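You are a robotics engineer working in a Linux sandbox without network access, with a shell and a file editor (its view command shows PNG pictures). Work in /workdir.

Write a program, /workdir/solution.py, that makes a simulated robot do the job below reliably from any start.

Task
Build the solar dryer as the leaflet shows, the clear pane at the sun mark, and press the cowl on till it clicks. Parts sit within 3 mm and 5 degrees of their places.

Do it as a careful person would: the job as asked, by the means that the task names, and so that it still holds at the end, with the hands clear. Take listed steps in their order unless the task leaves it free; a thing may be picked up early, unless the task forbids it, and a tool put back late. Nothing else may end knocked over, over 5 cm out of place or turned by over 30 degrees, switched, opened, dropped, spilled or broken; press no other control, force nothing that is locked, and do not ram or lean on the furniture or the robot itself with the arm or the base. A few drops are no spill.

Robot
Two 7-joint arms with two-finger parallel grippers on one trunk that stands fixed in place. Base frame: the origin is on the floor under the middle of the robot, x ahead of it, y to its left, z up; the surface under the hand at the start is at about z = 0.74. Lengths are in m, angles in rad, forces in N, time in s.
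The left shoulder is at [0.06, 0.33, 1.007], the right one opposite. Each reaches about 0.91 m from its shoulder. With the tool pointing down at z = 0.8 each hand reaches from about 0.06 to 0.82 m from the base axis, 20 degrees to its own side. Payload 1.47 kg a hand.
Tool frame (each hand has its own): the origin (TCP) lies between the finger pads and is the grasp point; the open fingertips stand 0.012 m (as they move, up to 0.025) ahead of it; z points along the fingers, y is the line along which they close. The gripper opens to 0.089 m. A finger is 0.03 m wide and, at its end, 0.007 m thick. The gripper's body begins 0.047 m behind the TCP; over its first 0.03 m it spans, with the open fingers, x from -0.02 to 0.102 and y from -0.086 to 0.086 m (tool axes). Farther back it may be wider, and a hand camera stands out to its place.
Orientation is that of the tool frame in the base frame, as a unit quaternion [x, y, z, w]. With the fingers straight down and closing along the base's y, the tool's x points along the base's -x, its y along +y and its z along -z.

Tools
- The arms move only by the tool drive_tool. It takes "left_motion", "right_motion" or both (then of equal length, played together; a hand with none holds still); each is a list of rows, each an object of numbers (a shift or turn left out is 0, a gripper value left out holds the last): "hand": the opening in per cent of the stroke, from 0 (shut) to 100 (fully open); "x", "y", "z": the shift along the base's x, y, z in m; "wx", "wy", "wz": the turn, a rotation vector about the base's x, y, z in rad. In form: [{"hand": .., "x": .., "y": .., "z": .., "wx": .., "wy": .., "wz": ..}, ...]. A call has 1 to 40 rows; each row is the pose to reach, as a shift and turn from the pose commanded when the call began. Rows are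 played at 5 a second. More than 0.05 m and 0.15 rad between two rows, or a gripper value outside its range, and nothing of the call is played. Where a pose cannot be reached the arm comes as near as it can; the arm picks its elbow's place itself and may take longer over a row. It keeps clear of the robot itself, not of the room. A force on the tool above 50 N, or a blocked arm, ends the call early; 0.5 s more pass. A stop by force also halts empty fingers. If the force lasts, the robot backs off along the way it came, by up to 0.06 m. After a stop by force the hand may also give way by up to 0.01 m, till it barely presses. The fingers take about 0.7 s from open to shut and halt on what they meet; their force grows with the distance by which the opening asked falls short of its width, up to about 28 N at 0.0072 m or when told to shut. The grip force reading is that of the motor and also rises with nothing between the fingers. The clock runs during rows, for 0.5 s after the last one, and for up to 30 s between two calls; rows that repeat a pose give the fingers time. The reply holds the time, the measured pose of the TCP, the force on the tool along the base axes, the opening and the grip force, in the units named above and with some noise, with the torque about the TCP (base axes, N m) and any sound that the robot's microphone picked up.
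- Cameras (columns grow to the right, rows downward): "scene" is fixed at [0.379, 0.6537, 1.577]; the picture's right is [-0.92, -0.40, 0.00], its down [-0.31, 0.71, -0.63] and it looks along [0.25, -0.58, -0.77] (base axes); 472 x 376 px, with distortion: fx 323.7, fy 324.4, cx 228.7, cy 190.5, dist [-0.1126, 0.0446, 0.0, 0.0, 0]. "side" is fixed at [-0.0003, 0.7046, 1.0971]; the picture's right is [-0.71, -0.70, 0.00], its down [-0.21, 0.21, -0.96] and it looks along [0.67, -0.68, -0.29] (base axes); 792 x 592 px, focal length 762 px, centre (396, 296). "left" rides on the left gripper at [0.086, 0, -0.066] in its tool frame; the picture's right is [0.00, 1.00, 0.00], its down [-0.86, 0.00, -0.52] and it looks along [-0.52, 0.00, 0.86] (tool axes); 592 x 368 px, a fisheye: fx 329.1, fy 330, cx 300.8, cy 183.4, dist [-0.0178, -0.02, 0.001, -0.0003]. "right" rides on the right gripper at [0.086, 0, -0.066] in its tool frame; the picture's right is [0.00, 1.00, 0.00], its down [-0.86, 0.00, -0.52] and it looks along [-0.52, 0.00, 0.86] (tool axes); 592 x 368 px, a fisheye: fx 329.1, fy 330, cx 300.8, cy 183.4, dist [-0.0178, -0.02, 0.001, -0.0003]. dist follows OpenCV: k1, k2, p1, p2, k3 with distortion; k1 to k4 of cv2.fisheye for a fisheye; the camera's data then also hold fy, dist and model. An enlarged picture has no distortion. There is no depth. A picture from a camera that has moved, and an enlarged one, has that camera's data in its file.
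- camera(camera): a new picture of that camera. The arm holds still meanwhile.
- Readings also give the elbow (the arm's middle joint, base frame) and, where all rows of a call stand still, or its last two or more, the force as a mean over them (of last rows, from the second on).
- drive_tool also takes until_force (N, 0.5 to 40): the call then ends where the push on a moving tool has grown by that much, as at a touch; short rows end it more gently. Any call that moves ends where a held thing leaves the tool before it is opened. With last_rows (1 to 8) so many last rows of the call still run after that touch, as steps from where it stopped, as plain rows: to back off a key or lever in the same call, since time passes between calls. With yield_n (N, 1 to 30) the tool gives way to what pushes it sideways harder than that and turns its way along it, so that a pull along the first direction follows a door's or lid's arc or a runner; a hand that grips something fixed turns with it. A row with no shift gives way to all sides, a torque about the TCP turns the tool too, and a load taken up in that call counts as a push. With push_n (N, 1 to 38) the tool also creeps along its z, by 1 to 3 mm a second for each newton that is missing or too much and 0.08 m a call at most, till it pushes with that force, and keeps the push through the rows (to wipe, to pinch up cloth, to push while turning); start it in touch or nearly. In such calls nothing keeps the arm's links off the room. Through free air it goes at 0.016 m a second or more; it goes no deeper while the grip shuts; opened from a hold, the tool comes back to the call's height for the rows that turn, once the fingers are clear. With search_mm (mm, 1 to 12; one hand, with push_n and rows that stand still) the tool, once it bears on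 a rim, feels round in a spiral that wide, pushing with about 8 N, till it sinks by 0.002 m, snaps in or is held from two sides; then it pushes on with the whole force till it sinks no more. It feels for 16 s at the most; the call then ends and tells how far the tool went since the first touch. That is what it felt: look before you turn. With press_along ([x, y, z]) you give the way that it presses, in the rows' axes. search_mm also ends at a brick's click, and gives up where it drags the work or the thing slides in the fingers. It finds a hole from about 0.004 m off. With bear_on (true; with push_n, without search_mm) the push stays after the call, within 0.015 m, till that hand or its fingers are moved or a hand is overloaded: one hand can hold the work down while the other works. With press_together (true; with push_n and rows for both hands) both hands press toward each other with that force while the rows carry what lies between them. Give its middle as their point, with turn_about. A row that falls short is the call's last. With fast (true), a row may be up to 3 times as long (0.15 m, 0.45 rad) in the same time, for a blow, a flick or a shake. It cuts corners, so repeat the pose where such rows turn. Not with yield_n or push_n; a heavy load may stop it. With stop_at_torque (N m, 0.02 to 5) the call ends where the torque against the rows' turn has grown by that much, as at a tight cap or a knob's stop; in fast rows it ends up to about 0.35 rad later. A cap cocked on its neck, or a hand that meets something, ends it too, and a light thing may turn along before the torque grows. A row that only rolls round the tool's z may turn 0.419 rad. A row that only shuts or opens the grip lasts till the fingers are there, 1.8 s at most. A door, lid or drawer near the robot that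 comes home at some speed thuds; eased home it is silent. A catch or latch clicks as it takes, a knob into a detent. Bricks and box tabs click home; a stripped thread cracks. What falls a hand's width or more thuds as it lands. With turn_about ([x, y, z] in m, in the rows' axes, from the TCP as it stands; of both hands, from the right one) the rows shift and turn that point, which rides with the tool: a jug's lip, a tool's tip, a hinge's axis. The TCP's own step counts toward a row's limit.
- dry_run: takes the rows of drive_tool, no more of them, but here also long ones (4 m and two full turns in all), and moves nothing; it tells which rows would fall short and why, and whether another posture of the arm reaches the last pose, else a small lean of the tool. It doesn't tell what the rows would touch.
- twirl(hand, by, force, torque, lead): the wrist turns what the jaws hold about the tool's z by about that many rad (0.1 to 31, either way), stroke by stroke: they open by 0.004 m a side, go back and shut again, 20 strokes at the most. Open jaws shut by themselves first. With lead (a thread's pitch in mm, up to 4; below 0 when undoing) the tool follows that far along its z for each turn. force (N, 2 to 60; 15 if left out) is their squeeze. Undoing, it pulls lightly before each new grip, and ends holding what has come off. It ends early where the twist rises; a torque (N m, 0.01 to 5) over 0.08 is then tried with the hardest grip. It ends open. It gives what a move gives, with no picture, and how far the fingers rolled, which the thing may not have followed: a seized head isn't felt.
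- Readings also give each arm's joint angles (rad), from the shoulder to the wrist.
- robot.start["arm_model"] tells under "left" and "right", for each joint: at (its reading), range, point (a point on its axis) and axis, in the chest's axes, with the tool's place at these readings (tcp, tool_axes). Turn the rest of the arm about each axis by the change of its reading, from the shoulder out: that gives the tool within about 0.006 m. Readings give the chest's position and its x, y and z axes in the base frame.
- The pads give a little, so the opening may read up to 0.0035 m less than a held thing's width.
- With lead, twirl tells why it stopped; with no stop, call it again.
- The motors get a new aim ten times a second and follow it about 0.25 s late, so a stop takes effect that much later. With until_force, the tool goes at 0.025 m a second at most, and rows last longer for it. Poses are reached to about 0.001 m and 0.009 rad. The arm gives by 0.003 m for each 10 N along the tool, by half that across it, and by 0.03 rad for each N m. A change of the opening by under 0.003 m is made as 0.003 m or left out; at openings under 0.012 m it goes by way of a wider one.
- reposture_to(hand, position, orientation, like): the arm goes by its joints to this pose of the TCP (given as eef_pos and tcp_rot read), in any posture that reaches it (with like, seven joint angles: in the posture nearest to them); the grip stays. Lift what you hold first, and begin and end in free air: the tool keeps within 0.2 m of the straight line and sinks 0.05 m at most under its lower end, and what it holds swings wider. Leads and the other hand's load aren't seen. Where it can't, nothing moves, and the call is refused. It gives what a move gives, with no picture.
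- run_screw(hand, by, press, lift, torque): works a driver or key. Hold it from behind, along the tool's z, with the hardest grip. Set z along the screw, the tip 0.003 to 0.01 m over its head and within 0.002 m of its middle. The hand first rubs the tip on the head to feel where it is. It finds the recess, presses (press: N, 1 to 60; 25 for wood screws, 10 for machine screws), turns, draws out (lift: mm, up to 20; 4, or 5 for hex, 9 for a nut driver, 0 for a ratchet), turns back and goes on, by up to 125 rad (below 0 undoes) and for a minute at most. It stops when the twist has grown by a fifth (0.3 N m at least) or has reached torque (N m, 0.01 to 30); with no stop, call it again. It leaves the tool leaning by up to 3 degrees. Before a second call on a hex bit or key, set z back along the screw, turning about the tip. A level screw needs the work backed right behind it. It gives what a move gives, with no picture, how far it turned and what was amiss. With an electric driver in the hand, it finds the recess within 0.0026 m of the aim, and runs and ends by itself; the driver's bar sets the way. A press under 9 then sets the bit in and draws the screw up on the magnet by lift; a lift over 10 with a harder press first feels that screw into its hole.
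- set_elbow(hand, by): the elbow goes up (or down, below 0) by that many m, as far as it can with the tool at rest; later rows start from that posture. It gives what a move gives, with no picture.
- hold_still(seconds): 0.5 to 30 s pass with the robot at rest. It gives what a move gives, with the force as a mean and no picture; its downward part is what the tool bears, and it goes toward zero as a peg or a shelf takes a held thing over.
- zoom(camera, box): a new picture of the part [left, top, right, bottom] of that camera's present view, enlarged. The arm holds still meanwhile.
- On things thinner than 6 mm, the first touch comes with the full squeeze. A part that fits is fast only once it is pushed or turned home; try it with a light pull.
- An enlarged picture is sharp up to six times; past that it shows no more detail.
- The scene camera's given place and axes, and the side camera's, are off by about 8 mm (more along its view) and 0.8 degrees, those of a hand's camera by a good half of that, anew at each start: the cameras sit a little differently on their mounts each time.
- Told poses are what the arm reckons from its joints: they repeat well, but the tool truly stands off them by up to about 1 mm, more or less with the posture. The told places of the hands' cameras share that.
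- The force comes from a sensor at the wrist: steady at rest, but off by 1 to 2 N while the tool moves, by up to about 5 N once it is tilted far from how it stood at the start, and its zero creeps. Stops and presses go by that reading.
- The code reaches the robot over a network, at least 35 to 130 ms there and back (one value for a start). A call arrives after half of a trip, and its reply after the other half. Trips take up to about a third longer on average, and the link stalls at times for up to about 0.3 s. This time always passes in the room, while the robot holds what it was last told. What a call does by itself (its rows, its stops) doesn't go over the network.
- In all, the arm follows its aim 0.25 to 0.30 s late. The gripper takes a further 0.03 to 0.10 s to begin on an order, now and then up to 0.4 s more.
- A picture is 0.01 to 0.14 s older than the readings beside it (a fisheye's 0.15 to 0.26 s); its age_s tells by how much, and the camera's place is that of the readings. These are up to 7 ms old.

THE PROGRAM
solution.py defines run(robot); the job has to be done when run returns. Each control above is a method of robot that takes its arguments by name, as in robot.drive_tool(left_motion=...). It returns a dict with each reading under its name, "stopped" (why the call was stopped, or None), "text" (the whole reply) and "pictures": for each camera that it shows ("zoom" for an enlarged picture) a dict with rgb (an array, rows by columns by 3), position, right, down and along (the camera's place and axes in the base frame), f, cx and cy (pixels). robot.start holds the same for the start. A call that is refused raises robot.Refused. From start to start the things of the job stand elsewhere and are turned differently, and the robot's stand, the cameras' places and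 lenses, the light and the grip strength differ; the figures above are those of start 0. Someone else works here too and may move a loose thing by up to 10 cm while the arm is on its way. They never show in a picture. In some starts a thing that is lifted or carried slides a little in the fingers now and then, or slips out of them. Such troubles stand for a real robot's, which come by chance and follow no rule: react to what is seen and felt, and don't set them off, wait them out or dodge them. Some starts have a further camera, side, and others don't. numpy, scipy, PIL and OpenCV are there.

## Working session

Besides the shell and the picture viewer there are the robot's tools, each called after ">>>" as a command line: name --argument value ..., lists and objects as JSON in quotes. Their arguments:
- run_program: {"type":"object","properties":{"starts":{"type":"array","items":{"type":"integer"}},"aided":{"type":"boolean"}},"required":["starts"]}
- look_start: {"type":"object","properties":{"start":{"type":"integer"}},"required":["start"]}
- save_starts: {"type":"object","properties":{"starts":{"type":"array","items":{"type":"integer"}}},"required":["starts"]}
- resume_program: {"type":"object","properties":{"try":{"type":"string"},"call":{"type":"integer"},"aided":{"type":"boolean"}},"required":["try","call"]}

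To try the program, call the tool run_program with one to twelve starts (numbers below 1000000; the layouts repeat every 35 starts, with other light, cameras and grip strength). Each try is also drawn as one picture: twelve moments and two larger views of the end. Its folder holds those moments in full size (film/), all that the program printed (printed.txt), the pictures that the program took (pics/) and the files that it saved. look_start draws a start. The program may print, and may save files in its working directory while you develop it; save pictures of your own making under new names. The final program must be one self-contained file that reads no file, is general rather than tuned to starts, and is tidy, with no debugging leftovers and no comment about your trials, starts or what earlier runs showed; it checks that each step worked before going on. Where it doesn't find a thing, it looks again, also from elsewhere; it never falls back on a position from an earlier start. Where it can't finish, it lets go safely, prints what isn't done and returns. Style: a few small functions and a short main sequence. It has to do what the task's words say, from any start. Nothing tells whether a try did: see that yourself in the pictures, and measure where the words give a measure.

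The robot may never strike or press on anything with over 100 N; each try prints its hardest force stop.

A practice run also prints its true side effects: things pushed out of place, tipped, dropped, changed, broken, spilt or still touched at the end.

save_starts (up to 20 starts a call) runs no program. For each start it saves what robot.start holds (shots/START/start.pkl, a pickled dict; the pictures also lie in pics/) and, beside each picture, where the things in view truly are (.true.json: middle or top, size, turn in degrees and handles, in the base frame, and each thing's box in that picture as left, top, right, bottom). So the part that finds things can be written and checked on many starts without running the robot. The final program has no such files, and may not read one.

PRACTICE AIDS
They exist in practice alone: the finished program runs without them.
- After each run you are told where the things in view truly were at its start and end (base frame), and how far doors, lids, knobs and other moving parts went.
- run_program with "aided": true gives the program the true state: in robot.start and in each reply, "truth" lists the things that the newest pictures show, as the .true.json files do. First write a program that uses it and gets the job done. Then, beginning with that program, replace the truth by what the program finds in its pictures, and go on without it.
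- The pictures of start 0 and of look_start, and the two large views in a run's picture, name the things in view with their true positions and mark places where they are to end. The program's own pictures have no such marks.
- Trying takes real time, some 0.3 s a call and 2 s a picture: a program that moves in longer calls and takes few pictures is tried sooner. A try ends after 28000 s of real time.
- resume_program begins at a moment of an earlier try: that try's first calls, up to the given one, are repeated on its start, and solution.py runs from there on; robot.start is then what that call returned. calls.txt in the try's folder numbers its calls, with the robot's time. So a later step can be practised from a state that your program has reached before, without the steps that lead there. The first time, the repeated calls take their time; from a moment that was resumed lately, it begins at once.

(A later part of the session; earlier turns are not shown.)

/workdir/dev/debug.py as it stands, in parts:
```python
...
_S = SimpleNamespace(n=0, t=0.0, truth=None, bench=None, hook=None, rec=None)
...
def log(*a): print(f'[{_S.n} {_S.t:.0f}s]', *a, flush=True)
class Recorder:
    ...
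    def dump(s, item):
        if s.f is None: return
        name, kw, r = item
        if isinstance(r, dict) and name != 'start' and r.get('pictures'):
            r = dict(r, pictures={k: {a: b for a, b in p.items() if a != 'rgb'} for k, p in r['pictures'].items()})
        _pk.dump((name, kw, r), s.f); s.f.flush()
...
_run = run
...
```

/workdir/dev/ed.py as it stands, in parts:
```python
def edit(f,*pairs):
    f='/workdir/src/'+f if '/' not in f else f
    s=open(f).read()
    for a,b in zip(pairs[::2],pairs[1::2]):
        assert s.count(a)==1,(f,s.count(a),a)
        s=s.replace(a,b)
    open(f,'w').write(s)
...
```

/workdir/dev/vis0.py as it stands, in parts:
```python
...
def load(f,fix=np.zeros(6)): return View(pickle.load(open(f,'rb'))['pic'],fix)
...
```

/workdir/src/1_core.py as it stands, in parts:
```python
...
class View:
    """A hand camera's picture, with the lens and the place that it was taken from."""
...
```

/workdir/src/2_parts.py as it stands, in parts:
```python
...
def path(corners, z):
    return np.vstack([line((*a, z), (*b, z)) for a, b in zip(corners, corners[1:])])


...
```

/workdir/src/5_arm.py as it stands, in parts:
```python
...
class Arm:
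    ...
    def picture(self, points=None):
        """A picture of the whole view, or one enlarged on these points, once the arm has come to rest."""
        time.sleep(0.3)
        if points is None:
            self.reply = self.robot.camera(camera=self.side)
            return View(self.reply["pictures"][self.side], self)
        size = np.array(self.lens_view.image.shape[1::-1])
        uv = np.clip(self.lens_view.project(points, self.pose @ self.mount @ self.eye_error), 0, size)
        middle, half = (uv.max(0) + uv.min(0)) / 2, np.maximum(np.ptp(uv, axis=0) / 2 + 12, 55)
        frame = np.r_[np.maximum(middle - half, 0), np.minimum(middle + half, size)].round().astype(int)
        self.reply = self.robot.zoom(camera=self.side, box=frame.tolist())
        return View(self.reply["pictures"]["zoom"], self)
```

```bash
cd /workdir && cat src/7_plan.py src/8_steps.py; cat dev/debug.py dev/build.sh
```

```text
# ---------------------------------------------------------------- choosing grips and ways

def grips(width, tip, play, spots):
    """Tool poses in a part's frame that pinch it at these (x, y, heading) with the fingertips down at `tip` (mm)."""
    found = []
    for (x, y, heading), tilt in itertools.product(spots, (0, 10, 18, 26, 34, 42, 50)):
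        z = tip + 16 * np.sin(np.radians(tilt)) + 8 * np.cos(np.radians(tilt))
        T = tool(np.array([x, y, z]) * MM, heading, tilt) @ flat(z=0.008 - fingertip(width * MM))
        found.append((T, ((tilt - 15) / 50) ** 2))
    return SimpleNamespace(width=width * MM, opening=(width + play) * MM, poses=found)


def around(step):
    return [(0, 0, heading) for heading in range(0, 360, step)]


GRIPS = {
    BASE: grips(60, 21.2, 20, around(180)), STONE: grips(48, 8, 20, around(180)), POST: grips(24, 126, 14, around(90)),
    WALL: grips(4, 112, 22, around(180)), PANEL: grips(4, 112, 22, around(180)), PANE: grips(4.6, 116, 22, around(180)),
    SIEVE: grips(10, 5, 18, [(x * turn, y, 90 - 90 * turn) for y in (-51.2, 51.2) for turn in (1, -1) for x in (0, 15)]),
    ROOF: grips(46, 8, 20, around(15)), PIPE: grips(34, 42, 20, around(20)), COWL: grips(50, 14, 20, around(20)),
    THERMOMETER: grips(38, 29.5, 20, around(15))}


class Seat:
    """Where a part belongs: its pose on a carrier, how deep it goes in, and the parts that guide it."""

    def __init__(self, name, shape, carrier, local, depth=0, guides=(), way=None):
        self.name, self.shape, self.carrier, self.local = name, shape, carrier, local
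        self.depth, self.guides, self.part = depth * MM, guides, None
        self.way = [UP * (self.depth + 0.015)] if way is None else way

    @property
    def pose(self):
        return self.carrier.pose @ self.local if self.carrier else self.local

    def turns(self):
        ways = self.shape.ways or 18
        return [flat(yaw=360 * k / ways) for k in range(ways)]

    def stations(self, turn):
        """The part's poses on its way in, the seated one last."""
        return [self.pose @ flat(*offset) @ turn for offset in [*self.way, (0, 0, 0)]]


def crowding(bench, plan, rest, ignore):
    """The cost of the tight places in a plan; infinite if the hand or the arm would touch something."""
    arm, thing, grip = plan.arm, plan.thing, GRIPS[plan.thing.shape]
    pick, *stations = [T @ plan.grasp for T in (thing.pose, *rest)]
    poses = [(pick, grip.opening), (raised(pick, 0.04), grip.opening), (raised(pick, 0.1), grip.opening),
             (stations[-1], grip.width + 0.012), (raised(stations[0], 0.05), grip.width), (stations[0], grip.width)]
    cost = 0.0
    for T, width in poses:
        gap = min(bench.gap(arm.hand(T, width), [thing, plan.seat.carrier, *ignore]),
                  bench.arm_gap(arm, arm.posture(T)) if arm.posture(T) is not None else 0.05)
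        if gap < 0.001:
            return np.inf
        cost = max(cost, ramp(gap, 0.012, 0.0))
    return cost


def choose(bench, things, seat, ignore=()):
    """The best way to bring one of these things to the seat, or None."""
    plans = []
    for arm, thing, turn in itertools.product(bench.arms, things, seat.turns()):
        stations = seat.stations(turn)
        lift = 0.03 if thing.shape is BASE else 0.05 if thing.shape is STONE else max(0.1, thing.shape.height)
        for grasp, cost in GRIPS[thing.shape].poses:
            pick, put = thing.pose @ grasp, stations[-1] @ grasp
            cost += (arm.strain(pick, raised(pick, lift)) + abs(arm.wrist_yaw(put) - arm.wrist_yaw(pick)) / 900
                     + 0.15 * (distance(raised(arm.pose, pick[2, 3] - arm.pose[2, 3]), pick) > 0.1
                               or angle(arm.pose, pick) > 13))
            if cost < np.inf:
                cost += arm.strain(put, stations[0] @ grasp, raised(stations[0] @ grasp, 0.03))
                plans.append(SimpleNamespace(arm=arm, thing=thing, seat=seat, turn=turn, grasp=grasp, cost=cost))
    best = None
    for plan in sorted(plans, key=lambda plan: plan.cost):
        if plan.cost >= (best.cost if best else 4):
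            break
        plan.cost += crowding(bench, plan, seat.stations(plan.turn), ignore)
        if plan.cost < (best.cost if best else 4):
            best = plan
    return best


def lifted(arm, T, z):
    """T raised toward the height z as far as the arm reaches."""
    poses = [raised(T, by) for by in np.linspace(max(0, z - T[2, 3]), 0, 6)]
    return next((P for P in poses if arm.posture(P) is not None), T)


def roomiest(ways, room, enough):
    """The first of the ways that has room enough, or else the one with the most."""
    tried = []
    for way in ways:
        tried.append((room(way), way))
        if tried[-1][0] >= enough:
            break
    return max(tried, key=lambda each: each[0])[1]


def fly(bench, arm, goal, width=STROKE):
    """Takes the empty hand to the goal, over whatever is in the way."""
    def room(way):
        postures = [arm.posture(T) for T in way]
        if bench.heights is None or any(q is None for q in postures):
            return 0.0
        return min(min(bench.gap(arm.hand(arm.forward(q)[0], width)), bench.arm_gap(arm, q))
                   for q in np.linspace(*postures, 14))

    ways = ((lifted(arm, arm.aim, z), lifted(arm, goal, z)) for z in np.arange(0.98, 1.23, 0.04))
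    start, end = roomiest(ways, room, 0.04)
    if distance(start, arm.aim) > 0.002 or abs(arm.width - width) > 0.01:
        arm.move(start)
        arm.move(width=width, rest=2) if abs(arm.width - width) > 0.01 else None
    if not (arm.swing(end) and (distance(end, goal) < 0.001 or arm.move(goal))):
        raise Trouble(f"the {arm.side} arm did not get through")


def park(bench, arm):
    home = tool((0.35, 0.52 * arm.sign, 1.15), 0, 25)
    if distance(arm.aim, home) > 0.01:
        fly(bench, arm, home)


def route(arm, start, end):
    """Tool poses along a straight way, turned the way round that the wrist can follow."""
    yaw = arm.wrist_yaw(end) - arm.wrist_yaw(start)
    count = int(max(distance(start, end) / 0.025, abs(yaw) / 7)) + 1
    poses = []
    for part in np.linspace(0, 1, count + 1):
        T = flat(yaw=yaw * part) @ between(start, flat(yaw=-yaw) @ end, part)
        T[:3, 3] = start[:3, 3] + (end[:3, 3] - start[:3, 3]) * part
        poses.append(T)
    return poses


def carrying_way(bench, arm, thing, goal):
    """The lowest way for the hand and the held thing to above the goal that clears everything."""
    load = [t for t in bench.things if t.rides_on(thing)]

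    def room(way):
        return min(min(bench.gap(Thing(thing.shape, T @ thing.local), load), bench.gap(arm.hand(T), load),
                       0.05 if arm.posture(T) is not None else 0.0) for T in way)

    ways = (route(arm, lifted(arm, arm.aim, z), lifted(arm, goal, max(z, goal[2, 3])))
            for z in arm.aim[2, 3] + np.arange(0.025, 0.33, 0.025))
    return roomiest(ways, room, 0.018)


def lookout(bench, arm, thing, middle, side):
    """A pose from which the arm's camera sees the thing well, as far as may be along `side`."""
    options = []
    for azimuth, polar, under in itertools.product(range(0, 360, 20), (30, 42, 54), (False, True)):
        toward = flat(yaw=azimuth)[:3, :3] @ [np.sin(np.radians(polar)), 0, np.cos(np.radians(polar))]
        T = tool((0, 0, 0), azimuth, 25 - polar) if under else tool((0, 0, 0), azimuth + 180, polar + 25)
        T[:3, 3] = middle + 0.33 * toward - T[:3, :3] @ arm.mount[:3, 3]
        options.append((arm.strain(T) + 1.5 * (1 - abs(toward @ side)), T))
    best, worker = (np.inf, None), bench.other(arm)
    for cost, T in sorted(options, key=lambda each: each[0]):
        if cost >= best[0]:
            break
        hand, eye = arm.hand(T), (T @ arm.mount)[:3, 3]
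        if min(bench.gap(hand), bench.arm_gap(arm, arm.posture(T)),
               *[hand.gap(worker.hand(raised(worker.pose, dz), STROKE)) for dz in (-0.14, -0.07, 0, 0.07)]) > 0.04:
            in_sight = [len(edges_in_sight([thing], scene, eye)[0]) for scene in ([*bench.things, worker.hand()], [])]
            best = min(best, (cost + 2 * (1 - in_sight[0] / in_sight[1]), T), key=lambda each: each[0])
    return best[1]


# ---------------------------------------------------------------- taking and carrying

def find_again(bench, thing):
    """Searches the whole table for a thing that is not where it was."""
    if spot(bench, Atlas(survey(bench)), thing.root) < 0.15:
        raise Trouble(f"the {thing.shape.name} was not found")


def approach(bench, things, seat):
    """Brings a hand over one of the things and looks at it. Returns the plan for it, or None if there is none."""
    plan = choose(bench, things, seat)
    for _ in range(6):
        if plan is None:
            return None
        arm, thing, pick = plan.arm, plan.thing, plan.thing.pose @ plan.grasp
        park(bench, bench.other(arm))
        fly(bench, arm, lifted(arm, pick, max(0.98, pick[2, 3] + 0.13)))
        there = sight(bench, arm, thing)
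        if not there:
            find_again(bench, thing)
        plan = choose(bench, things, seat)
        if there and plan and plan.arm is arm and plan.thing is thing:
            if distance(pick, thing.pose @ plan.grasp) < 0.03 and angle(pick, thing.pose @ plan.grasp) < 20:
                return plan
    raise Trouble(f"the {things[0].shape.name} could not be made out")


def holds(arm, thing):
    return abs(arm.width - GRIPS[thing.shape].width + 0.0007) < 0.003


def let_go(arm, thing, carrier=None):
    thing.attach(carrier)
    arm.move(width=GRIPS[thing.shape].width + 0.012, rest=2)
    arm.move(raised(arm.aim, 0.04), step=0.01)
    arm.move(lifted(arm, arm.aim, arm.aim[2, 3] + 0.07))
    arm.move(width=STROKE, rest=2)


def take(plan):
    arm, thing = plan.arm, plan.thing
    pick = thing.pose @ plan.grasp
    arm.move(raised(pick, arm.aim[2, 3] - pick[2, 3]), width=GRIPS[thing.shape].opening, rest=2)
    there = arm.steer(raised(pick, 0.045), np.zeros(3)) and arm.follow(pick, step=0.005, force=7)
    if there or distance(arm.pose, pick) < 0.002:
        arm.move(width=0, rest=4)
    if not holds(arm, thing):
        arm.move(width=GRIPS[thing.shape].opening, rest=2)
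        arm.move(raised(arm.aim, 0.08), step=0.015)
        raise Trouble(f"the {thing.shape.name} was not gripped")
    thing.carrier, thing.local = arm, inv(plan.grasp)


def carry(bench, arm, thing, goal):
    """Takes the held thing to the pose `goal`, and comes down on it by feel."""
    goal = goal @ inv(thing.local)
    way = carrying_way(bench, arm, thing, goal)
    stops = [(raised(arm.aim, 0.02), 0.007), (way[0], 0.025), *[(T, 0.03) for T in way[12::12]], (way[-1], 0.03)]
    for T, step in stops:
        if not (arm.move(T, step=step) or holds(arm, thing) and arm.swing(T)) or not holds(arm, thing):
            raise Trouble(f"the {thing.shape.name} was not carried through")
    arm.lag = np.zeros(3)
    if arm.aim[2, 3] > goal[2, 3] + 0.04:
        arm.move(raised(goal, 0.03), step=0.025)
    if not arm.move(goal, step=0.005, force=6):
        arm.move(raised(arm.aim, 0.015))


def set_down(bench, plan):
    """Moves a thing to another place on the table."""
    arm, thing = plan.arm, plan.thing
    take(plan)
    carry(bench, arm, thing, plan.seat.stations(plan.turn)[0])
    arm.move(raised(arm.aim, -0.025), step=0.002, force=4)
    let_go(arm, thing)
    thing.pose = level(thing.pose)
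    if not sight(bench, arm, thing):
        find_again(bench, thing)


def on_table(shape, T):
    return Seat("table", shape, None, T)


def free_places(bench, thing, near, turns=(0,), keep_off=()):
    """Places on the table with room for the thing and for a hand, the nearest first."""
    grid = np.array(list(itertools.product(np.arange(0.3, 0.72, 0.025), np.arange(-0.66, 0.62, 0.025))))
    for xy in grid[np.argsort(np.linalg.norm(grid - near, axis=1))]:
        probes = [Thing(thing.shape, flat(*xy, TABLE, yaw_of(thing.pose) + turn)) for turn in turns]
        poses = [probe.pose for probe in probes if bench.table[bench.atlas.cells(probe.corners)].all()
                 and min([bench.gap(probe, [thing]), *[probe.gap(other) for other in keep_off]]) > 0.03]
        if poses:
            yield poses


def shift_aside(bench, thing, keep_off):
    for poses in itertools.islice(free_places(bench, thing, thing.pose[:2, 3], (0, 45, -45, 90), keep_off), 8):
        for T in poses:
            plan = approach(bench, [thing], on_table(thing.shape, T))
            if plan:
                return set_down(bench, plan)
    raise Trouble(f"there is no room for the {thing.shape.name}")


def bring_nearer(bench, thing, seat):
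    """Sets a thing down where, and turned as, it can be taken to its seat in one go."""
    start, side = thing.pose, np.sign(thing.pose[1, 3])
    for poses in itertools.islice(free_places(bench, thing, (0.55, 0.33 * side), range(0, 360, 45)), 0, 60, 3):
        for T in sorted(poses, key=lambda T: angle(T, seat.pose)):
            there = Thing(thing.shape, T)
            if choose(bench, [thing], on_table(thing.shape, T)) and choose(bench, [there], seat, [thing]):
                plan = approach(bench, [thing], on_table(thing.shape, T))
                if plan:
                    return set_down(bench, plan)
    raise Trouble(f"the {thing.shape.name} is out of reach")


# ---------------------------------------------------------------- the base

SITE = Shape("site", [box(110, 90, (0, 190)), box(70, (-195, -90), (45, 190))])
ROOM = {SIEVE: (0.015, 0.7), STONE: (0.02, 0.6), ROOF: (0.015, 2), PIPE: (0.045, 1), COWL: (0.04, 1),
        THERMOMETER: (0.04, 3)}


def choose_site(bench):
    """Where the base can stand with its sun mark to the robot and within both arms' reach, and what is in the way."""
    base, options = bench.base, []
    poses = [flat(x, y, TABLE, yaw) for x in np.arange(0.4, 0.611, 0.015) for y in np.arange(-0.18, 0.121, 0.015)
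             for yaw in (-90, -100, -80)]
    for T in [base.pose, *poses]:
        cost = ((T[0, 3] - 0.5) / 0.09) ** 2 + ((T[1, 3] + 0.01) / 0.12) ** 2 + (wrapped(yaw_of(T) + 90) / 22) ** 2
        options.append((cost - 0.7 * (T is base.pose), Thing(SITE, T)))
    best = (np.inf, None, [])
    for cost, site in sorted(options, key=lambda each: each[0]):
        if cost >= best[0]:
            break
        if bench.table[bench.atlas.cells(apply(site.pose, BASE.corners))].all() and bench.gap(site, bench.things) > 0.01:
            near = [t for t in bench.things if t is not base and site.gap(t) < ROOM.get(t.shape, [0.025])[0]]
            cost += sum(ROOM.get(t.shape, [0, np.inf])[1] for t in near)
            best = min(best, (cost, site, near), key=lambda each: each[0])
    if best[1] is None:
        raise Trouble("there is no room for the base")
    return best[1:]


def set_up_base(bench):
    """Turns the base's sun mark to the robot, so that the sieves can be slid in."""
    for _ in range(8):
        site, in_the_way = choose_site(bench)
        if in_the_way:
            shift_aside(bench, in_the_way[0], [site])
        elif distance(site.pose, bench.base.pose) < 0.008 and angle(site.pose, bench.base.pose) < 4:
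            return
        else:
            plan = approach(bench, [bench.base], on_table(BASE, site.pose))
            if plan is None:
                break
            set_down(bench, plan)
    raise Trouble("the base could not be set up")


# ---------------------------------------------------------------- fitting parts

def leaflet(bench):
    """The seats of all parts, in the leaflet's order."""
    base, roof = bench.base, bench.all(ROOF)[0]

    def at(x, y, z, yaw=0):
        return flat(x * MM, y * MM, z * MM, yaw)

    posts = [Seat("post", POST, base, at(x, y, 6, 90 * k), 14) for k, (x, y) in enumerate(CORNERS)]
    front_left, front_right, back_right, back_left = posts
    slide = [np.array([0, -0.148, 0.005]), UP * 0.005]
    pipe = Seat("pipe", PIPE, roof, at(0, 0, 6), 20)
    return [Seat("stone", STONE, base, at(0, 0, 20.5), 5.5), back_right, back_left, front_right, front_left,
            Seat("right runner wall", WALL, base, at(85, 0, 22, 90), 138, [front_right, back_right]),
            Seat("left runner wall", WALL, base, at(-85, 0, 22, -90), 138, [front_left, back_left]),
            Seat("black panel", PANEL, base, at(0, 65, 22), 138, [back_left, back_right]),
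            Seat("lower sieve", SIEVE, base, at(0, 0, 22 + RUNNERS[0]), 0, posts, slide),
            Seat("upper sieve", SIEVE, base, at(0, 0, 22 + RUNNERS[1]), 0, posts, slide),
            Seat("clear pane", PANE, base, at(0, -65, 22), 138, [front_left, front_right]),
            Seat("roof", ROOF, base, at(0, 0, 160), 12, posts), pipe,
            Seat("cowl", COWL, roof, at(0, 0, 65), 11, [pipe]),
            Seat("thermometer", THERMOMETER, roof, at(*DIAL_HOLE, -21.5), 27.5)]


def guided(seat):
    """The seat's pose, moved and turned as the tops of its guides stand."""
    if not seat.guides:
        return seat.pose
    top = UP * (0.154 if seat.guides[0].shape is POST else PIPE.height)
    due, real = (np.array([apply(each.pose, top)[:2] @ [1, 1j] for each in things])
                 for things in (seat.guides, [guide.part for guide in seat.guides]))
    shift = real.mean() - due.mean()
    turn = np.angle(np.vdot(due - due.mean(), real - real.mean()) + 1e-12, deg=True)
    return shifted(seat.pose @ flat(yaw=turn), (shift.real, shift.imag, 0))


def look_at_dryer(bench, arm, thing):
    """Pictures from both hands, brought into line on the dryer, which is placed as this arm sees it."""
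    base, points = bench.base, np.vstack([bench.base.corners, thing.corners])
    views = [bench.look(each, points) for each in (arm, bench.other(arm))]
    base.pose = level(base.pose)
    if fit(views, base, bench.things, (4, 4, 0, 0, 0, 2), riders=True) < 0.3:
        return None
    for view in views:
        before = base.pose
        if fit([view], base, bench.things, (2, 2, 2, 0.4, 0.4, 0.4), riders=True) < 0.45:
            base.pose = before
        elif view.arm is not arm:
            view.told, base.pose = before @ inv(base.pose) @ view.told, before
    return views


def measure(bench, plan):
    """Measures the seat, and how the part lies in the hand."""
    arm, thing, seat = plan.arm, plan.thing, plan.seat
    views = look_at_dryer(bench, arm, thing)
    if views is None:
        raise Trouble("the dryer is not where it was")
    for part in [guide.part for guide in seat.guides] + [seat.carrier] * (seat.carrier is not bench.base):
        fit(views, part, bench.things, (1, 1, 0.3, 0.4, 0.4, 0.6))
    if fit(views, thing, bench.things, (6, 1, 6, 1, 5, 1), about=arm.pose) < 0.3:
        raise Trouble(f"the {thing.shape.name} was not seen in the hand")


def probes(count, pitch):
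    """Small sideways shifts, winding outward."""
    return [pitch * np.sqrt(k) * np.array([np.cos(2.4 * k), np.sin(2.4 * k), 0]) for k in range(count)]


def lower_in(plan, goal):
    """Feels the held part into the mouth of its seat and down to the bottom. Returns whether it got there."""
    arm, thing, depth = plan.arm, plan.thing, plan.seat.depth
    foot = thing.local[:3, 3]

    def at(height, shift):
        return shifted(goal, shift + UP * height) @ inv(thing.local)

    def height():
        return thing.pose[2, 3] - goal[2, 3]

    for shift in probes(7, 0.0007):
        arm.steer(at(depth + 0.003, shift), foot, step=0.004, force=6)
        arm.follow(at(depth - 0.005, shift), step=0.001, force=4)
        if height() < depth - 0.003:
            break
        arm.move(raised(arm.aim, 0.004))
    else:
        return False
    if height() > 0.006:
        arm.follow(at(0.004, shift), step=0.005, force=9)
    arm.follow(at(-0.004, shift), step=0.001, force=6)
    return height() < 0.002 or thing.shape is COWL


def slide_in(plan, goal):
    """Slides the held sieve in over its runners and sets it down. Returns whether it got there."""
    arm, thing = plan.arm, plan.thing
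    outside, inside = plan.seat.way

    def at(offset):
        return goal @ inv(plan.turn) @ flat(*offset) @ plan.turn @ inv(thing.local)

    for side in (0, 0.0012, -0.0012):
        shift = np.array([side, 0, 0])
        arm.steer(at(outside + shift), thing.local[:3, 3], step=0.004, force=6)
        if (arm.follow(at(outside + shift + [0, 0.03, 0]), step=0.002, force=4)
                and arm.follow(at(inside + shift), step=0.005, force=5)):
            arm.follow(at(shift - UP * 0.004), step=0.001, force=3)
            return abs(thing.pose[2, 3] - goal[2, 3]) < 0.004
        arm.follow(at(outside + shift), step=0.015)
    return False


def press_cowl(bench, plan):
    """Presses on the cowl's top with the fingertips. Returns whether it clicked."""
    arm, cowl = plan.arm, plan.thing
    top = apply(cowl.pose, UP * COWL.height)
    T = min((tool(top + UP * fingertip(0), heading, 0) for heading in range(0, 360, 15)),
            key=lambda T: arm.strain(T) + angle(T, arm.pose) / 300)
    arm.move(raised(T, arm.aim[2, 3] - T[2, 3]), width=0, rest=3)
    arm.steer(raised(T, 0.008), np.zeros(3), step=0.015)
    arm.follow(raised(T, -0.03), step=0.001, force=38)
    clicked = "click" in arm.reply["text"]
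    arm.move(raised(T, 0.07), step=0.015)
    arm.move(width=STROKE, rest=2)
    return clicked


def is_seated(bench, plan):
    """Whether both cameras show the part in its place."""
    thing, seat = plan.thing, plan.seat
    views = look_at_dryer(bench, plan.arm, thing)
    if views is None or fit(views, thing, bench.things, (3, 3, 3, 1.5, 1.5, 2)) < 0.3:
        return False
    turn_right_way(views, thing, bench.things)
    crooked = min(angle(seat.pose @ turn, thing.pose) for turn in seat.turns()) if thing.shape.ways else lean_of(thing.pose)
    return distance(seat.pose, thing.pose) < 0.0025 and crooked < 4


def put_in(bench, plan):
    arm, thing, seat = plan.arm, plan.thing, plan.seat
    carry(bench, arm, thing, seat.stations(plan.turn)[0])
    middle = (thing.corners.mean(0) + bench.base.pose[:3, 3] + UP * 0.06) / 2
    post = lookout(bench, bench.other(arm), thing, middle, arm.pose[:3, 1])
    if post is not None:
        fly(bench, bench.other(arm), post)
    for _ in range(3):
        measure(bench, plan)
        if (slide_in if thing.shape is SIEVE else lower_in)(plan, guided(seat) @ plan.turn):
            return let_go(arm, thing, seat.carrier)
        arm.move(seat.stations(plan.turn)[0] @ inv(thing.local), step=0.01)
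    raise Trouble(f"the {seat.name} did not go in")


def mount(bench, seat, taken):
    """Fetches the part for a seat and puts it in."""
    things = [thing for thing in bench.all(seat.shape) if thing not in taken]
    plan = approach(bench, things, seat)
    if plan is None:
        bring_nearer(bench, things[0], seat)
        plan = approach(bench, things, seat)
    take(plan)
    put_in(bench, plan)
    seat.part = plan.thing
    if seat.shape is COWL:
        press_cowl(bench, plan)
    if not is_seated(bench, plan):
        print(f"the {seat.name} does not sit right")
    park(bench, bench.other(plan.arm))


def run(robot):
    bench = Bench(robot)
    try:
        get_bearings(bench)
        set_up_base(bench)
        seats = leaflet(bench)
        for seat in seats:
            mount(bench, seat, [each.part for each in seats])
    except Trouble as trouble:
        print(f"Not finished: {trouble}.")
    for arm in bench.arms:
        park(bench, arm)


# ================================================================ development only
import pickle as _pk, re as _re, traceback as _tb
np.set_printoptions(precision=2, suppress=True, linewidth=200)
_S = SimpleNamespace(n=0, t=0.0, truth=None, bench=None, hook=None, rec=None)
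def show(T): return ' '.join(f'{v:.1f}' for v in np.r_[T[:3, 3] * 1000, np.degrees(Rotation.from_matrix(T[:3, :3]).as_euler('xyz'))])
def log(*a): print(f'[{_S.n} {_S.t:.0f}s]', *a, flush=True)
class Recorder:
    def __init__(s, robot):
        s.robot, s.start, s.Refused = robot, robot.start, robot.Refused
        s.f = None if hasattr(robot, 'replay') else open('rec.pkl', 'wb'); s.dump(('start', {}, robot.start))
    def dump(s, item):
        if s.f is None: return
        name, kw, r = item
        if isinstance(r, dict) and name != 'start' and r.get('pictures'):
            r = dict(r, pictures={k: {a: b for a, b in p.items() if a != 'rgb'} for k, p in r['pictures'].items()})
        _pk.dump((name, kw, r), s.f); s.f.flush()
    def __getattr__(s, name):
        def call(**kw):
            _S.n += 1
            try: r = getattr(s.robot, name)(**kw)
            except s.Refused as e:
                s.dump((name, kw, str(e))); log('REFUSED', name, str(e)[:150]); raise
            s.dump((name, kw, r)); _S.t = r['t']; _S.truth = r.get('truth')
            if r['stopped']: log('  stopped:', str(r['stopped'])[:110])
            for k in r:
                if 'sound' in k and r[k]: log('  SOUND', r[k])
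            return r
        return call
def _wrap(name, before=None, after=None):
    f = globals()[name]
    def g(*a, **k):
        c = before(*a, **k) if before else None
        r = f(*a, **k)
        if after: after(r, c, *a, **k)
        return r
    globals()[name] = g
def _fit_after(r, c, views, thing, scene, spread, about=None, riders=False):
    A = c if about is None else about
    if _S.hook: _S.hook(views, thing, scene, riders, r)
    if spread != ROUGHLY: log('    fit', thing.shape.name, '+' * riders, ''.join(v.arm.side[0] for v in views), f'{r:.2f} d=', show(inv(A) @ thing.pose @ inv(c) @ A))
_wrap('fit', lambda views, thing, *a, **k: thing.pose.copy(), _fit_after)
_wrap('spot', lambda b, at, t, *a, **k: t.pose.copy(), lambda r, c, b, at, t, *a, **k: log('  spot', t.shape.name, f'{r:.2f}', show(t.pose), f'moved {distance(c, t.pose) * 1000:.0f}'))
_wrap('calibrate', None, lambda r, c, b, arm: log('calibrate', arm.side, r, show(arm.eye_error), '| base', show(b.base.pose)))
def _plan(r, c, b, things, seat, *a):
    if not r: return log('  plan', seat.name, None)
    p, q = r.thing.pose @ r.grasp, seat.stations(r.turn)[-1] @ r.grasp
    log('  plan', seat.name, r.arm.side, f'cost {r.cost:.2f} pick', (p[:3, 3] * 1000).round(), f'hd {yaw_of(p):.0f} tilt {180 - lean_of(p):.0f} put', (q[:3, 3] * 1000).round(), f'hd {yaw_of(q):.0f}')
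_wrap('choose', None, _plan)
_wrap('choose_site', None, lambda r, c, b: log('site', show(r[0].pose), [t.shape.name for t in r[1]]))
_wrap('mount', lambda b, seat, *a: log('MOUNT', seat.name))
_wrap('take', None, lambda r, c, p: log('  took, width', p.arm.width))
_wrap('lookout', None, lambda r, c, *a: log('  lookout', None if r is None else show(r)))
def _in(r, c, p, goal): log('  IN', p.seat.name, r, 'rel goal', show(inv(goal) @ p.thing.pose), 'F', p.arm.reading('contact_force'), 'calls', _S.n - c)
_wrap('lower_in', lambda *a: _S.n, _in); _wrap('slide_in', lambda *a: _S.n, _in)
_wrap('is_seated', None, lambda r, c, b, p: log('  SEATED', p.seat.name, r, show(inv(p.seat.pose @ p.turn) @ p.thing.pose)))
_wrap('press_cowl', None, lambda r, c, b, p: log('  PRESS', r))
_wrap('carrying_way', None, lambda r, c, b, arm, t, goal: log(f'  way z {r[0][2, 3]:.3f} {r[-1][2, 3]:.3f} n {len(r)}'))
_run = run
def run(robot):
    try: _run(Recorder(robot))
    except Exception: log('EXC', _tb.format_exc()[-900:])
    log('END')
#!/bin/bash
cd /workdir; cat src/[1-9]_*.py > solution.py
if [ "$1" != final ]; then cat dev/debug.py >> solution.py; [ -n "$1" ] && cat "$1" >> solution.py; fi
python -c "import ast;ast.parse(open('/workdir/solution.py').read())" && python -m pyflakes solution.py 2>/dev/null; wc -l solution.py
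```

```bash
cd /workdir && dev/build.sh
```

```text
1464 solution.py
```

>>> run_program --starts '[1,4,8]' --aided true

```text
start 1: the program ran to its end; ended at 9 s after 4 calls; force stops 0; side effects: none; picture: runs/010_start1/film.png
truly, at the start (base frame, m): dryer base middle [0.549, -0.058, 0.753], turned -91.0 degrees; heat stone middle [0.666, 0.394, 0.751], turned -37.0 degrees; grooved post middle [0.392, 0.348, 0.829], turned -91.0 degrees; grooved post middle [0.447, 0.347, 0.829], turned 89.0 degrees; grooved post middle [0.502, 0.346, 0.829], turned -1.0 degrees; grooved post middle [0.557, 0.345, 0.829], turned -91.0 degrees; runner wall middle [0.627, 0.276, 0.813], turned 175.0 degrees; runner wall middle [0.613, 0.105, 0.813], turned -5.0 degrees; black panel middle [0.622, 0.213, 0.814], turned -5.0 degrees; clear pane middle [0.618, 0.165, 0.814], turned -5.0 degrees; drying sieve middle [0.422, 0.21, 0.749], turned -156.0 degrees; drying sieve middle [0.359, -0.271, 0.749], turned 62.0 degrees; dryer roof middle [0.576, -0.313, 0.753], turned -91.0 degrees; chimney pipe middle [0.374, -0.502, 0.775], turned 73.0 degrees; stem thermometer middle [0.576, -0.478, 0.761], turned -90.0 degrees; chimney cowl middle [0.75, -0.384, 0.76], turned 124.0 degrees
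truly, at the end (base frame, m): dryer base middle [0.549, -0.058, 0.753], turned -91.0 degrees; heat stone middle [0.666, 0.394, 0.751], turned -37.0 degrees; grooved post middle [0.392, 0.348, 0.829], turned -91.0 degrees; grooved post middle [0.447, 0.347, 0.829], turned 89.0 degrees; grooved post middle [0.502, 0.346, 0.829], turned -1.0 degrees; grooved post middle [0.557, 0.345, 0.829], turned -91.0 degrees; runner wall middle [0.627, 0.276, 0.813], turned 175.0 degrees; runner wall middle [0.613, 0.105, 0.813], turned -5.0 degrees; black panel middle [0.622, 0.213, 0.814], turned -5.0 degrees; clear pane middle [0.618, 0.165, 0.814], turned -5.0 degrees; drying sieve middle [0.422, 0.21, 0.749], turned -156.0 degrees; drying sieve middle [0.359, -0.271, 0.749], turned 62.0 degrees; dryer roof middle [0.576, -0.313, 0.753], turned -91.0 degrees; chimney pipe middle [0.374, -0.502, 0.775], turned 73.0 degrees; stem thermometer middle [0.576, -0.478, 0.761], turned -90.0 degrees; chimney cowl middle [0.75, -0.384, 0.76], turned 124.0 degrees
[4 8s] EXC Traceback (most recent call last):
  File "solution.py", line 1462, in run
    try: _run(Recorder(robot))
         ~~~~^^^^^^^^^^^^^^^^^
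  File "solution.py", line 1392, in run
    get_bearings(bench)
    ~~~~~~~~~~~~^^^^^^^
  File "solution.py", line 853, in get_bearings
    views = survey(bench)
  File "solution.py", line 803, in survey
    views.append(bench.look(arm))
                 ~~~~~~~~~~^^^^^
  File "solution.py", line 760, in look
    view = arm.picture(points)
  File "solution.py", line 730, in picture
    self.reply = self.robot.camera(camera=self.side)
                 ~~~~~~~~~~~~~~~~~^^^^^^^^^^^^^^^^^^
  File "solution.py", line 1425, in call
    s.dump((name, kw, r)); _S.t = r['t']; _S.truth = r.get('truth')
                                  ~^^^^^
KeyError: 't'

[4 8s] END

start 4: the program ran to its end; ended at 9 s after 4 calls; force stops 0; side effects: none; picture: runs/010_start4/film.png
truly, at the start (base frame, m): dryer base middle [0.557, -0.001, 0.753], turned -85.0 degrees; heat stone middle [0.52, 0.364, 0.751], turned -85.0 degrees; grooved post middle [0.607, 0.43, 0.829], turned -78.0 degrees; grooved post middle [0.66, 0.441, 0.829], turned 102.0 degrees; grooved post middle [0.714, 0.453, 0.829], turned 12.0 degrees; grooved post middle [0.768, 0.465, 0.829], turned -78.0 degrees; runner wall middle [0.73, 0.335, 0.813], turned 173.0 degrees; runner wall middle [0.711, 0.165, 0.813], turned -7.0 degrees; black panel middle [0.723, 0.273, 0.814], turned -7.0 degrees; clear pane middle [0.718, 0.225, 0.814], turned -7.0 degrees; drying sieve middle [0.461, 0.213, 0.749], turned 90.0 degrees; drying sieve middle [0.493, -0.218, 0.749], turned -93.0 degrees; dryer roof middle [0.675, -0.247, 0.753], turned -89.0 degrees; chimney pipe middle [0.834, -0.426, 0.775], turned 96.0 degrees; stem thermometer middle [0.654, -0.416, 0.761], turned 68.0 degrees;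 chimney cowl middle [0.741, -0.506, 0.76], turned -67.0 degrees
truly, at the end (base frame, m): dryer base middle [0.557, -0.001, 0.753], turned -85.0 degrees; heat stone middle [0.52, 0.364, 0.751], turned -85.0 degrees; grooved post middle [0.607, 0.43, 0.829], turned -78.0 degrees; grooved post middle [0.66, 0.441, 0.829], turned 102.0 degrees; grooved post middle [0.714, 0.453, 0.829], turned 12.0 degrees; grooved post middle [0.768, 0.465, 0.829], turned -78.0 degrees; runner wall middle [0.73, 0.335, 0.813], turned 173.0 degrees; runner wall middle [0.711, 0.165, 0.813], turned -7.0 degrees; black panel middle [0.723, 0.273, 0.814], turned -7.0 degrees; clear pane middle [0.718, 0.225, 0.814], turned -7.0 degrees; drying sieve middle [0.461, 0.213, 0.749], turned 90.0 degrees; drying sieve middle [0.493, -0.218, 0.749], turned -93.0 degrees; dryer roof middle [0.675, -0.247, 0.753], turned -89.0 degrees; chimney pipe middle [0.834, -0.426, 0.775], turned 96.0 degrees; stem thermometer middle [0.654, -0.416, 0.761], turned 68.0 degrees; chimney cowl middle [0.741, -0.506, 0.76], turned -67.0 degrees
[4 9s] EXC Traceback (most recent call last):
  File "solution.py", line 1462, in run
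    try: _run(Recorder(robot))
         ~~~~^^^^^^^^^^^^^^^^^
  File "solution.py", line 1392, in run
    get_bearings(bench)
    ~~~~~~~~~~~~^^^^^^^
  File "solution.py", line 853, in get_bearings
    views = survey(bench)
  File "solution.py", line 803, in survey
    views.append(bench.look(arm))
                 ~~~~~~~~~~^^^^^
  File "solution.py", line 760, in look
    view = arm.picture(points)
  File "solution.py", line 730, in picture
    self.reply = self.robot.camera(camera=self.side)
                 ~~~~~~~~~~~~~~~~~^^^^^^^^^^^^^^^^^^
  File "solution.py", line 1425, in call
    s.dump((name, kw, r)); _S.t = r['t']; _S.truth = r.get('truth')
                                  ~^^^^^
KeyError: 't'

[4 9s] END

start 8: the program ran to its end; ended at 11 s after 4 calls; force stops 0; side effects: none; picture: runs/010_start8/film.png
truly, at the start (base frame, m): dryer base middle [0.647, -0.099, 0.753], turned -90.0 degrees; heat stone middle [0.485, -0.063, 0.751], turned -51.0 degrees; grooved post middle [0.66, 0.351, 0.829], turned -107.0 degrees; grooved post middle [0.713, 0.335, 0.829], turned 73.0 degrees; grooved post middle [0.765, 0.319, 0.829], turned -17.0 degrees; grooved post middle [0.818, 0.303, 0.829], turned -107.0 degrees; runner wall middle [0.711, 0.229, 0.813], turned 175.0 degrees; runner wall middle [0.697, 0.058, 0.813], turned -5.0 degrees; black panel middle [0.705, 0.166, 0.814], turned -5.0 degrees; clear pane middle [0.702, 0.118, 0.814], turned -5.0 degrees; drying sieve middle [0.528, 0.136, 0.749], turned 3.0 degrees; drying sieve middle [0.503, -0.343, 0.749], turned -92.0 degrees; dryer roof middle [0.715, -0.361, 0.753], turned -79.0 degrees; chimney pipe middle [0.837, -0.53, 0.775], turned 45.0 degrees; stem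 thermometer middle [0.519, -0.22, 0.761], turned 12.0 degrees; chimney cowl middle [0.591, -0.615, 0.76], turned 28.0 degrees
truly, at the end (base frame, m): dryer base middle [0.647, -0.099, 0.753], turned -90.0 degrees; heat stone middle [0.485, -0.063, 0.751], turned -51.0 degrees; grooved post middle [0.66, 0.351, 0.829], turned -107.0 degrees; grooved post middle [0.713, 0.335, 0.829], turned 73.0 degrees; grooved post middle [0.765, 0.319, 0.829], turned -17.0 degrees; grooved post middle [0.818, 0.303, 0.829], turned -107.0 degrees; runner wall middle [0.711, 0.229, 0.813], turned 175.0 degrees; runner wall middle [0.697, 0.058, 0.813], turned -5.0 degrees; black panel middle [0.705, 0.166, 0.814], turned -5.0 degrees; clear pane middle [0.702, 0.118, 0.814], turned -5.0 degrees; drying sieve middle [0.528, 0.136, 0.749], turned 3.0 degrees; drying sieve middle [0.503, -0.343, 0.749], turned -92.0 degrees; dryer roof middle [0.715, -0.361, 0.753], turned -79.0 degrees; chimney pipe middle [0.837, -0.53, 0.775], turned 45.0 degrees; stem thermometer middle [0.519, -0.22, 0.761], turned 12.0 degrees; chimney cowl middle [0.591, -0.615, 0.76], turned 28.0 degrees
[4 11s] EXC Traceback (most recent call last):
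  File "solution.py", line 1462, in run
    try: _run(Recorder(robot))
         ~~~~^^^^^^^^^^^^^^^^^
  File "solution.py", line 1392, in run
    get_bearings(bench)
    ~~~~~~~~~~~~^^^^^^^
  File "solution.py", line 853, in get_bearings
    views = survey(bench)
  File "solution.py", line 803, in survey
    views.append(bench.look(arm))
                 ~~~~~~~~~~^^^^^
  File "solution.py", line 760, in look
    view = arm.picture(points)
  File "solution.py", line 730, in picture
    self.reply = self.robot.camera(camera=self.side)
                 ~~~~~~~~~~~~~~~~~^^^^^^^^^^^^^^^^^^
  File "solution.py", line 1425, in call
    s.dump((name, kw, r)); _S.t = r['t']; _S.truth = r.get('truth')
                                  ~^^^^^
KeyError: 't'

[4 11s] END
```

```bash
cd /workdir && python - <<'E'
import pickle
f=open('runs/010_start1/rec.pkl','rb')
while True:
    try: n,k,r=pickle.load(f)
    except EOFError: break
    print(n,{a:(b if a not in('pictures','truth','arm_model') else '..') for a,b in r.items()} if n!='start' else list(r))
E
```

```text
Traceback (most recent call last):
  File "<stdin>", line 2, in <module>
FileNotFoundError: [Errno 2] No such file or directory: 'runs/010_start1/rec.pkl'
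```

```bash
cd /workdir && ls -R runs/010_start1 | head -40; cat runs/010_start1/calls.txt; find . -name rec.pkl
```

```text
runs/010_start1:
calls.txt
film
film.png
pics
printed.txt
solution.py

runs/010_start1/film:
00_0s.png
01_0s.png
02_0s.png
03_6s.png
04_6s.png
05_6s.png
06_6s.png
07_6s.png
08_6s.png
09_9s.png
10_9s.png
11_9s.png

runs/010_start1/pics:
000_left.json
000_left.png
000_right.json
000_right.png
000_scene.json
000_scene.png
000_side.json
000_side.png
005_left.json
005_left.png
1 2.9 s reposture_to
2 5.7 s reposture_to
3 8.3 s reposture_to
4 8.7 s camera
```

```bash
cd /workdir && ls runs; for d in runs/*; do ls $d | grep -v -E '^(calls.txt|film|film.png|pics|printed.txt|solution.py)$'; done | sort | uniq -c; ls; cat runs/010_start1/pics/005_left.json | head -30; sed -n 1,60p dev/off.py
```

```text
002_start0
003_start0
004_start0
005_start4
006_start17
007_start4
008_start5
009_start0
009_start1
009_start10
009_start11
009_start14
009_start8
010_start1
010_start4
010_start8
      1 a.pkl
      1 base0.pkl
      1 base1.pkl
      1 base2.pkl
      1 base3.pkl
      1 base4.pkl
      1 base5.pkl
      1 cw.pkl
      7 data.pkl
      1 f0.pkl
      1 f100.pkl
      1 f30.pkl
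      1 f60.pkl
      1 g0.pkl
      1 g0_L.pk
      1 g1.pkl
      1 g1_L.pk
      1 g2.pkl
      1 g2_L.pk
      1 g3.pkl
      1 g3_L.pk
      1 g4.pkl
      1 g4_L.pk
      1 leaf0.pkl
      1 leaf00.pkl
      1 leaf01.pkl
      1 leaf02.pkl
      1 leaf03.pkl
      1 leaf1.pkl
      1 leaf10.pkl
      1 leaf11.pkl
      1 leaf12.pkl
      1 leaf13.pkl
      1 leaf_0_0.png
      1 leaf_0_1.png
      1 leaf_0_2.png
      1 leaf_0_3.png
      1 leaf_0_4.png
      1 leaf_1_0.png
      1 leaf_1_1.png
      1 leaf_1_2.png
      1 leaf_1_3.png
      1 leaf_1_4.png
      1 leaf_2_0.png
      1 leaf_2_1.png
      1 leaf_2_2.png
      1 leaf_2_3.png
      1 leaf_2_4.png
      1 own.pkl
      1 pipe.pkl
      1 post0.pkl
      1 post1.pkl
      1 rack0.pkl
      1 rack1.pkl
      1 rack2.pkl
      1 rack3.pkl
      1 rbase0.pkl
      1 rbase1.pkl
      1 rbase2.pkl
      1 rbase3.pkl
      1 rbase4.pkl
      1 rbase5.pkl
      1 roof0.pkl
      1 roof1.pkl
      1 sieve0.pkl
      1 sieve1.pkl
      1 stone.pkl
      1 th.pkl
      1 v_base.png
      1 v_cowl.png
      1 v_pipe.png
      1 v_posts.png
      1 v_posts2.png
      1 v_rack.png
      1 v_roof.png
      1 v_sieve.png
      1 v_thermo.png
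      1 w0.pkl
      1 w0_L.pk
      1 w1.pkl
      1 w1_L.pk
dev
pics
runs
shots
solution.py
src
start0
{"position": [0.4828, 0.1188, 1.2532], "right": [-0.0015, -1.0, -0.0058], "down": [-0.9978, 0.0018, -0.0658], "along": [0.0658, 0.0057, -0.9978], "f": 329.1, "cx": 300.8, "cy": 183.4, "fy": 330.0, "dist": [-0.0178, -0.02, 0.001, -0.0003], "model": "fisheye", "age_s": 0.167}import pickle,glob,sys,types
src=''.join(open(f).read()+'\n' for f in sorted(glob.glob('/workdir/src/[1-9]_*.py')))
exec(compile(src,'sol','exec'),globals())
np.set_printoptions(precision=2,suppress=True,linewidth=200)
class FakeRobot:
    def __init__(s,start): s.start=start
def loadrun(f):
    d=pickle.load(open(f,'rb')); r=FakeRobot(d['start'])
    d['arms']={h:Arm(r,h) for h in('left','right')}
    d['S']=[View(p,d['arms'][h]) for h,p in d['survey']]
    d['C']=[View(p,d['arms'][h]) for h,p in d['cal']]
    return d
RUNS=sorted(glob.glob('/workdir/runs/*/data.pkl'))
def tile(ims,cols,out='/workdir/dev/m.png'):
    ims=[np.clip(i,0,255).astype(np.uint8) for i in ims]; ims=[np.dstack([i]*3) if i.ndim==2 else i[...,::-1] for i in ims]
    H=max(i.shape[0] for i in ims);W=max(i.shape[1] for i in ims)
    ims=[np.pad(i,((0,H-i.shape[0]),(0,W-i.shape[1]),(0,0))) for i in ims]
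    while len(ims)%cols: ims.append(ims[0]*0)
    cv2.imwrite(out,np.vstack([np.hstack(ims[i:i+cols]) for i in range(0,len(ims),cols)]))
def overlay(view, things, scene=(), scale=1):
    im=np.clip(view.image*(110/view.image.mean())**.7,0,255).astype(np.uint8)
    if scale!=1: im=cv2.resize(im,None,fx=scale,fy=scale,interpolation=cv2.INTER_CUBIC)
    eye=view.eye[:3,3]
    for t in things:
        P=apply(t.pose,t.shape.edges_from(apply(inv(t.pose),eye))[:,:3]); seen=np.ones(len(P),bool)
        for o in {*scene,t,*view.hands}: seen&=~o.hides(P,eye,-0.0003 if o is t else 0.001)
        for u in (view.project(P[seen])+.5)*scale-.5:
            if abs(u).max()<5000: cv2.circle(im,tuple(int(x) for x in np.round(u*16)),12,(0,255,255),-1,cv2.LINE_AA,4)
    return im
def truths(d,name): return [t for t in d['truth'] if name in t['name']]
def tpose(t): return flat(*t['centre'][:2],t['foot_top_z'][0],t['yaw'])
def calib(arm, views, base):
    marks, start = BASE.corners, base.pose
    seen=[]
    for v in views:
        base.pose=start
        s1=fit([v],base,[base],(20,20,12,.5,.5,4))
        s2=fit([v],base,[base],(3,3,3,2,2,1))
        seen.append((v,v.project(base.corners),s2))
    def res(x):
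        T=start@flat(x[6],x[7],0,x[8])
        return np.concatenate([(v.project(apply(T,marks),v.told@pose(x[:3],x[3:6]))-uv).ravel() for v,uv,s in seen]+[x[:6]/0.01])
    r=least_squares(res,np.zeros(9),loss='soft_l1',x_scale='jac'); x=r.x
    arm.eye_error=pose(x[:3],x[3:6]); base.pose=start@flat(x[6],x[7],0,x[8])
def show(T): return np.r_[T[:3,3]*1000,np.degrees(Rotation.from_matrix(T[:3,:3]).as_euler('xyz'))].round(2)
def parfit(views, make, params, T0, others=(), reaches=(14,10,6,4,3,3), free=(3,3,3,1,1,1)):
    """make(**params)->Shape ; per-view pose + shared params"""
    names=list(params); x=np.r_[[params[k] for k in names],np.zeros(6*len(views))].astype(float); K=len(names)
    x0=x[:K].copy(); sig=np.tile(np.r_[np.array(free[:3])*MM,np.radians(free[3:])],len(views))
    T0=T0 if isinstance(T0,list) else [T0]*len(views)
    def Tv(x,i): y=x[K+6*i:K+6*i+6]; return T0[i]@pose(y[:3],y[3:])
    cache={}
    def sh(x):
        k=tuple(x[:K])
        if k not in cache: cache[k]=make(**dict(zip(names,x[:K])))
        return cache[k]
    def pts(x,i):
        T=Tv(x,i); e=sh(x).edges_from(apply(inv(T0[i]),views[i].eye[:3,3])); return apply(T,e[:,:3]),e[:,3:]@T[:3,:3].T
    for reach in reaches:
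        M=[]
```

```bash
cd /workdir && python - <<'E'
import sys; sys.path.insert(0,'dev'); from ed import *
edit('src/5_arm.py','''            self.reply = self.robot.camera(camera=self.side)
            return View(self.reply["pictures"][self.side], self)''','''            return View(self.robot.camera(camera=self.side)["pictures"][self.side], self)''',
'''        self.reply = self.robot.zoom(camera=self.side, box=frame.tolist())
        return View(self.reply["pictures"]["zoom"], self)''','''        return View(self.robot.zoom(camera=self.side, box=frame.tolist())["pictures"]["zoom"], self)''')
edit('dev/debug.py',"s.f = None if hasattr(robot, 'replay') else open('rec.pkl', 'wb'); s.dump(('start', {}, robot.start))","s.items = []; s.dump(('start', {}, robot.start))",
"        if s.f is None: return\n","",
"        _pk.dump((name, kw, r), s.f); s.f.flush()","        s.items.append((name, kw, r))",
"_S.t = r['t']; _S.truth = r.get('truth')","_S.t = r.get('t', _S.t); _S.truth = r.get('truth')",
"if r['stopped']:","if r.get('stopped'):",
"""    try: _run(Recorder(robot))
    except Exception: log('EXC', _tb.format_exc()[-900:])
""","""    rec = Recorder(robot)
    try: _run(rec)
    except Exception: log('EXC', _tb.format_exc()[-900:])
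    if not hasattr(robot, 'replay'):
        with open('rec.pkl', 'wb') as f: _pk.dump(rec.items, f)
""")
E
cat dev/ed.py; dev/build.sh
```

```text
def edit(f,*pairs):
    f='/workdir/src/'+f if '/' not in f else f
    s=open(f).read()
    for a,b in zip(pairs[::2],pairs[1::2]):
        assert s.count(a)==1,(f,s.count(a),a)
        s=s.replace(a,b)
    open(f,'w').write(s)
def between(f,a,b,new):
    f='/workdir/src/'+f if '/' not in f else f
    s=open(f).read(); assert s.count(a)==1,(a,s.count(a)); i=s.index(a); j=s.index(b,i+1) if b else len(s)
    open(f,'w').write(s[:i]+new+s[j:])
1464 solution.py
```

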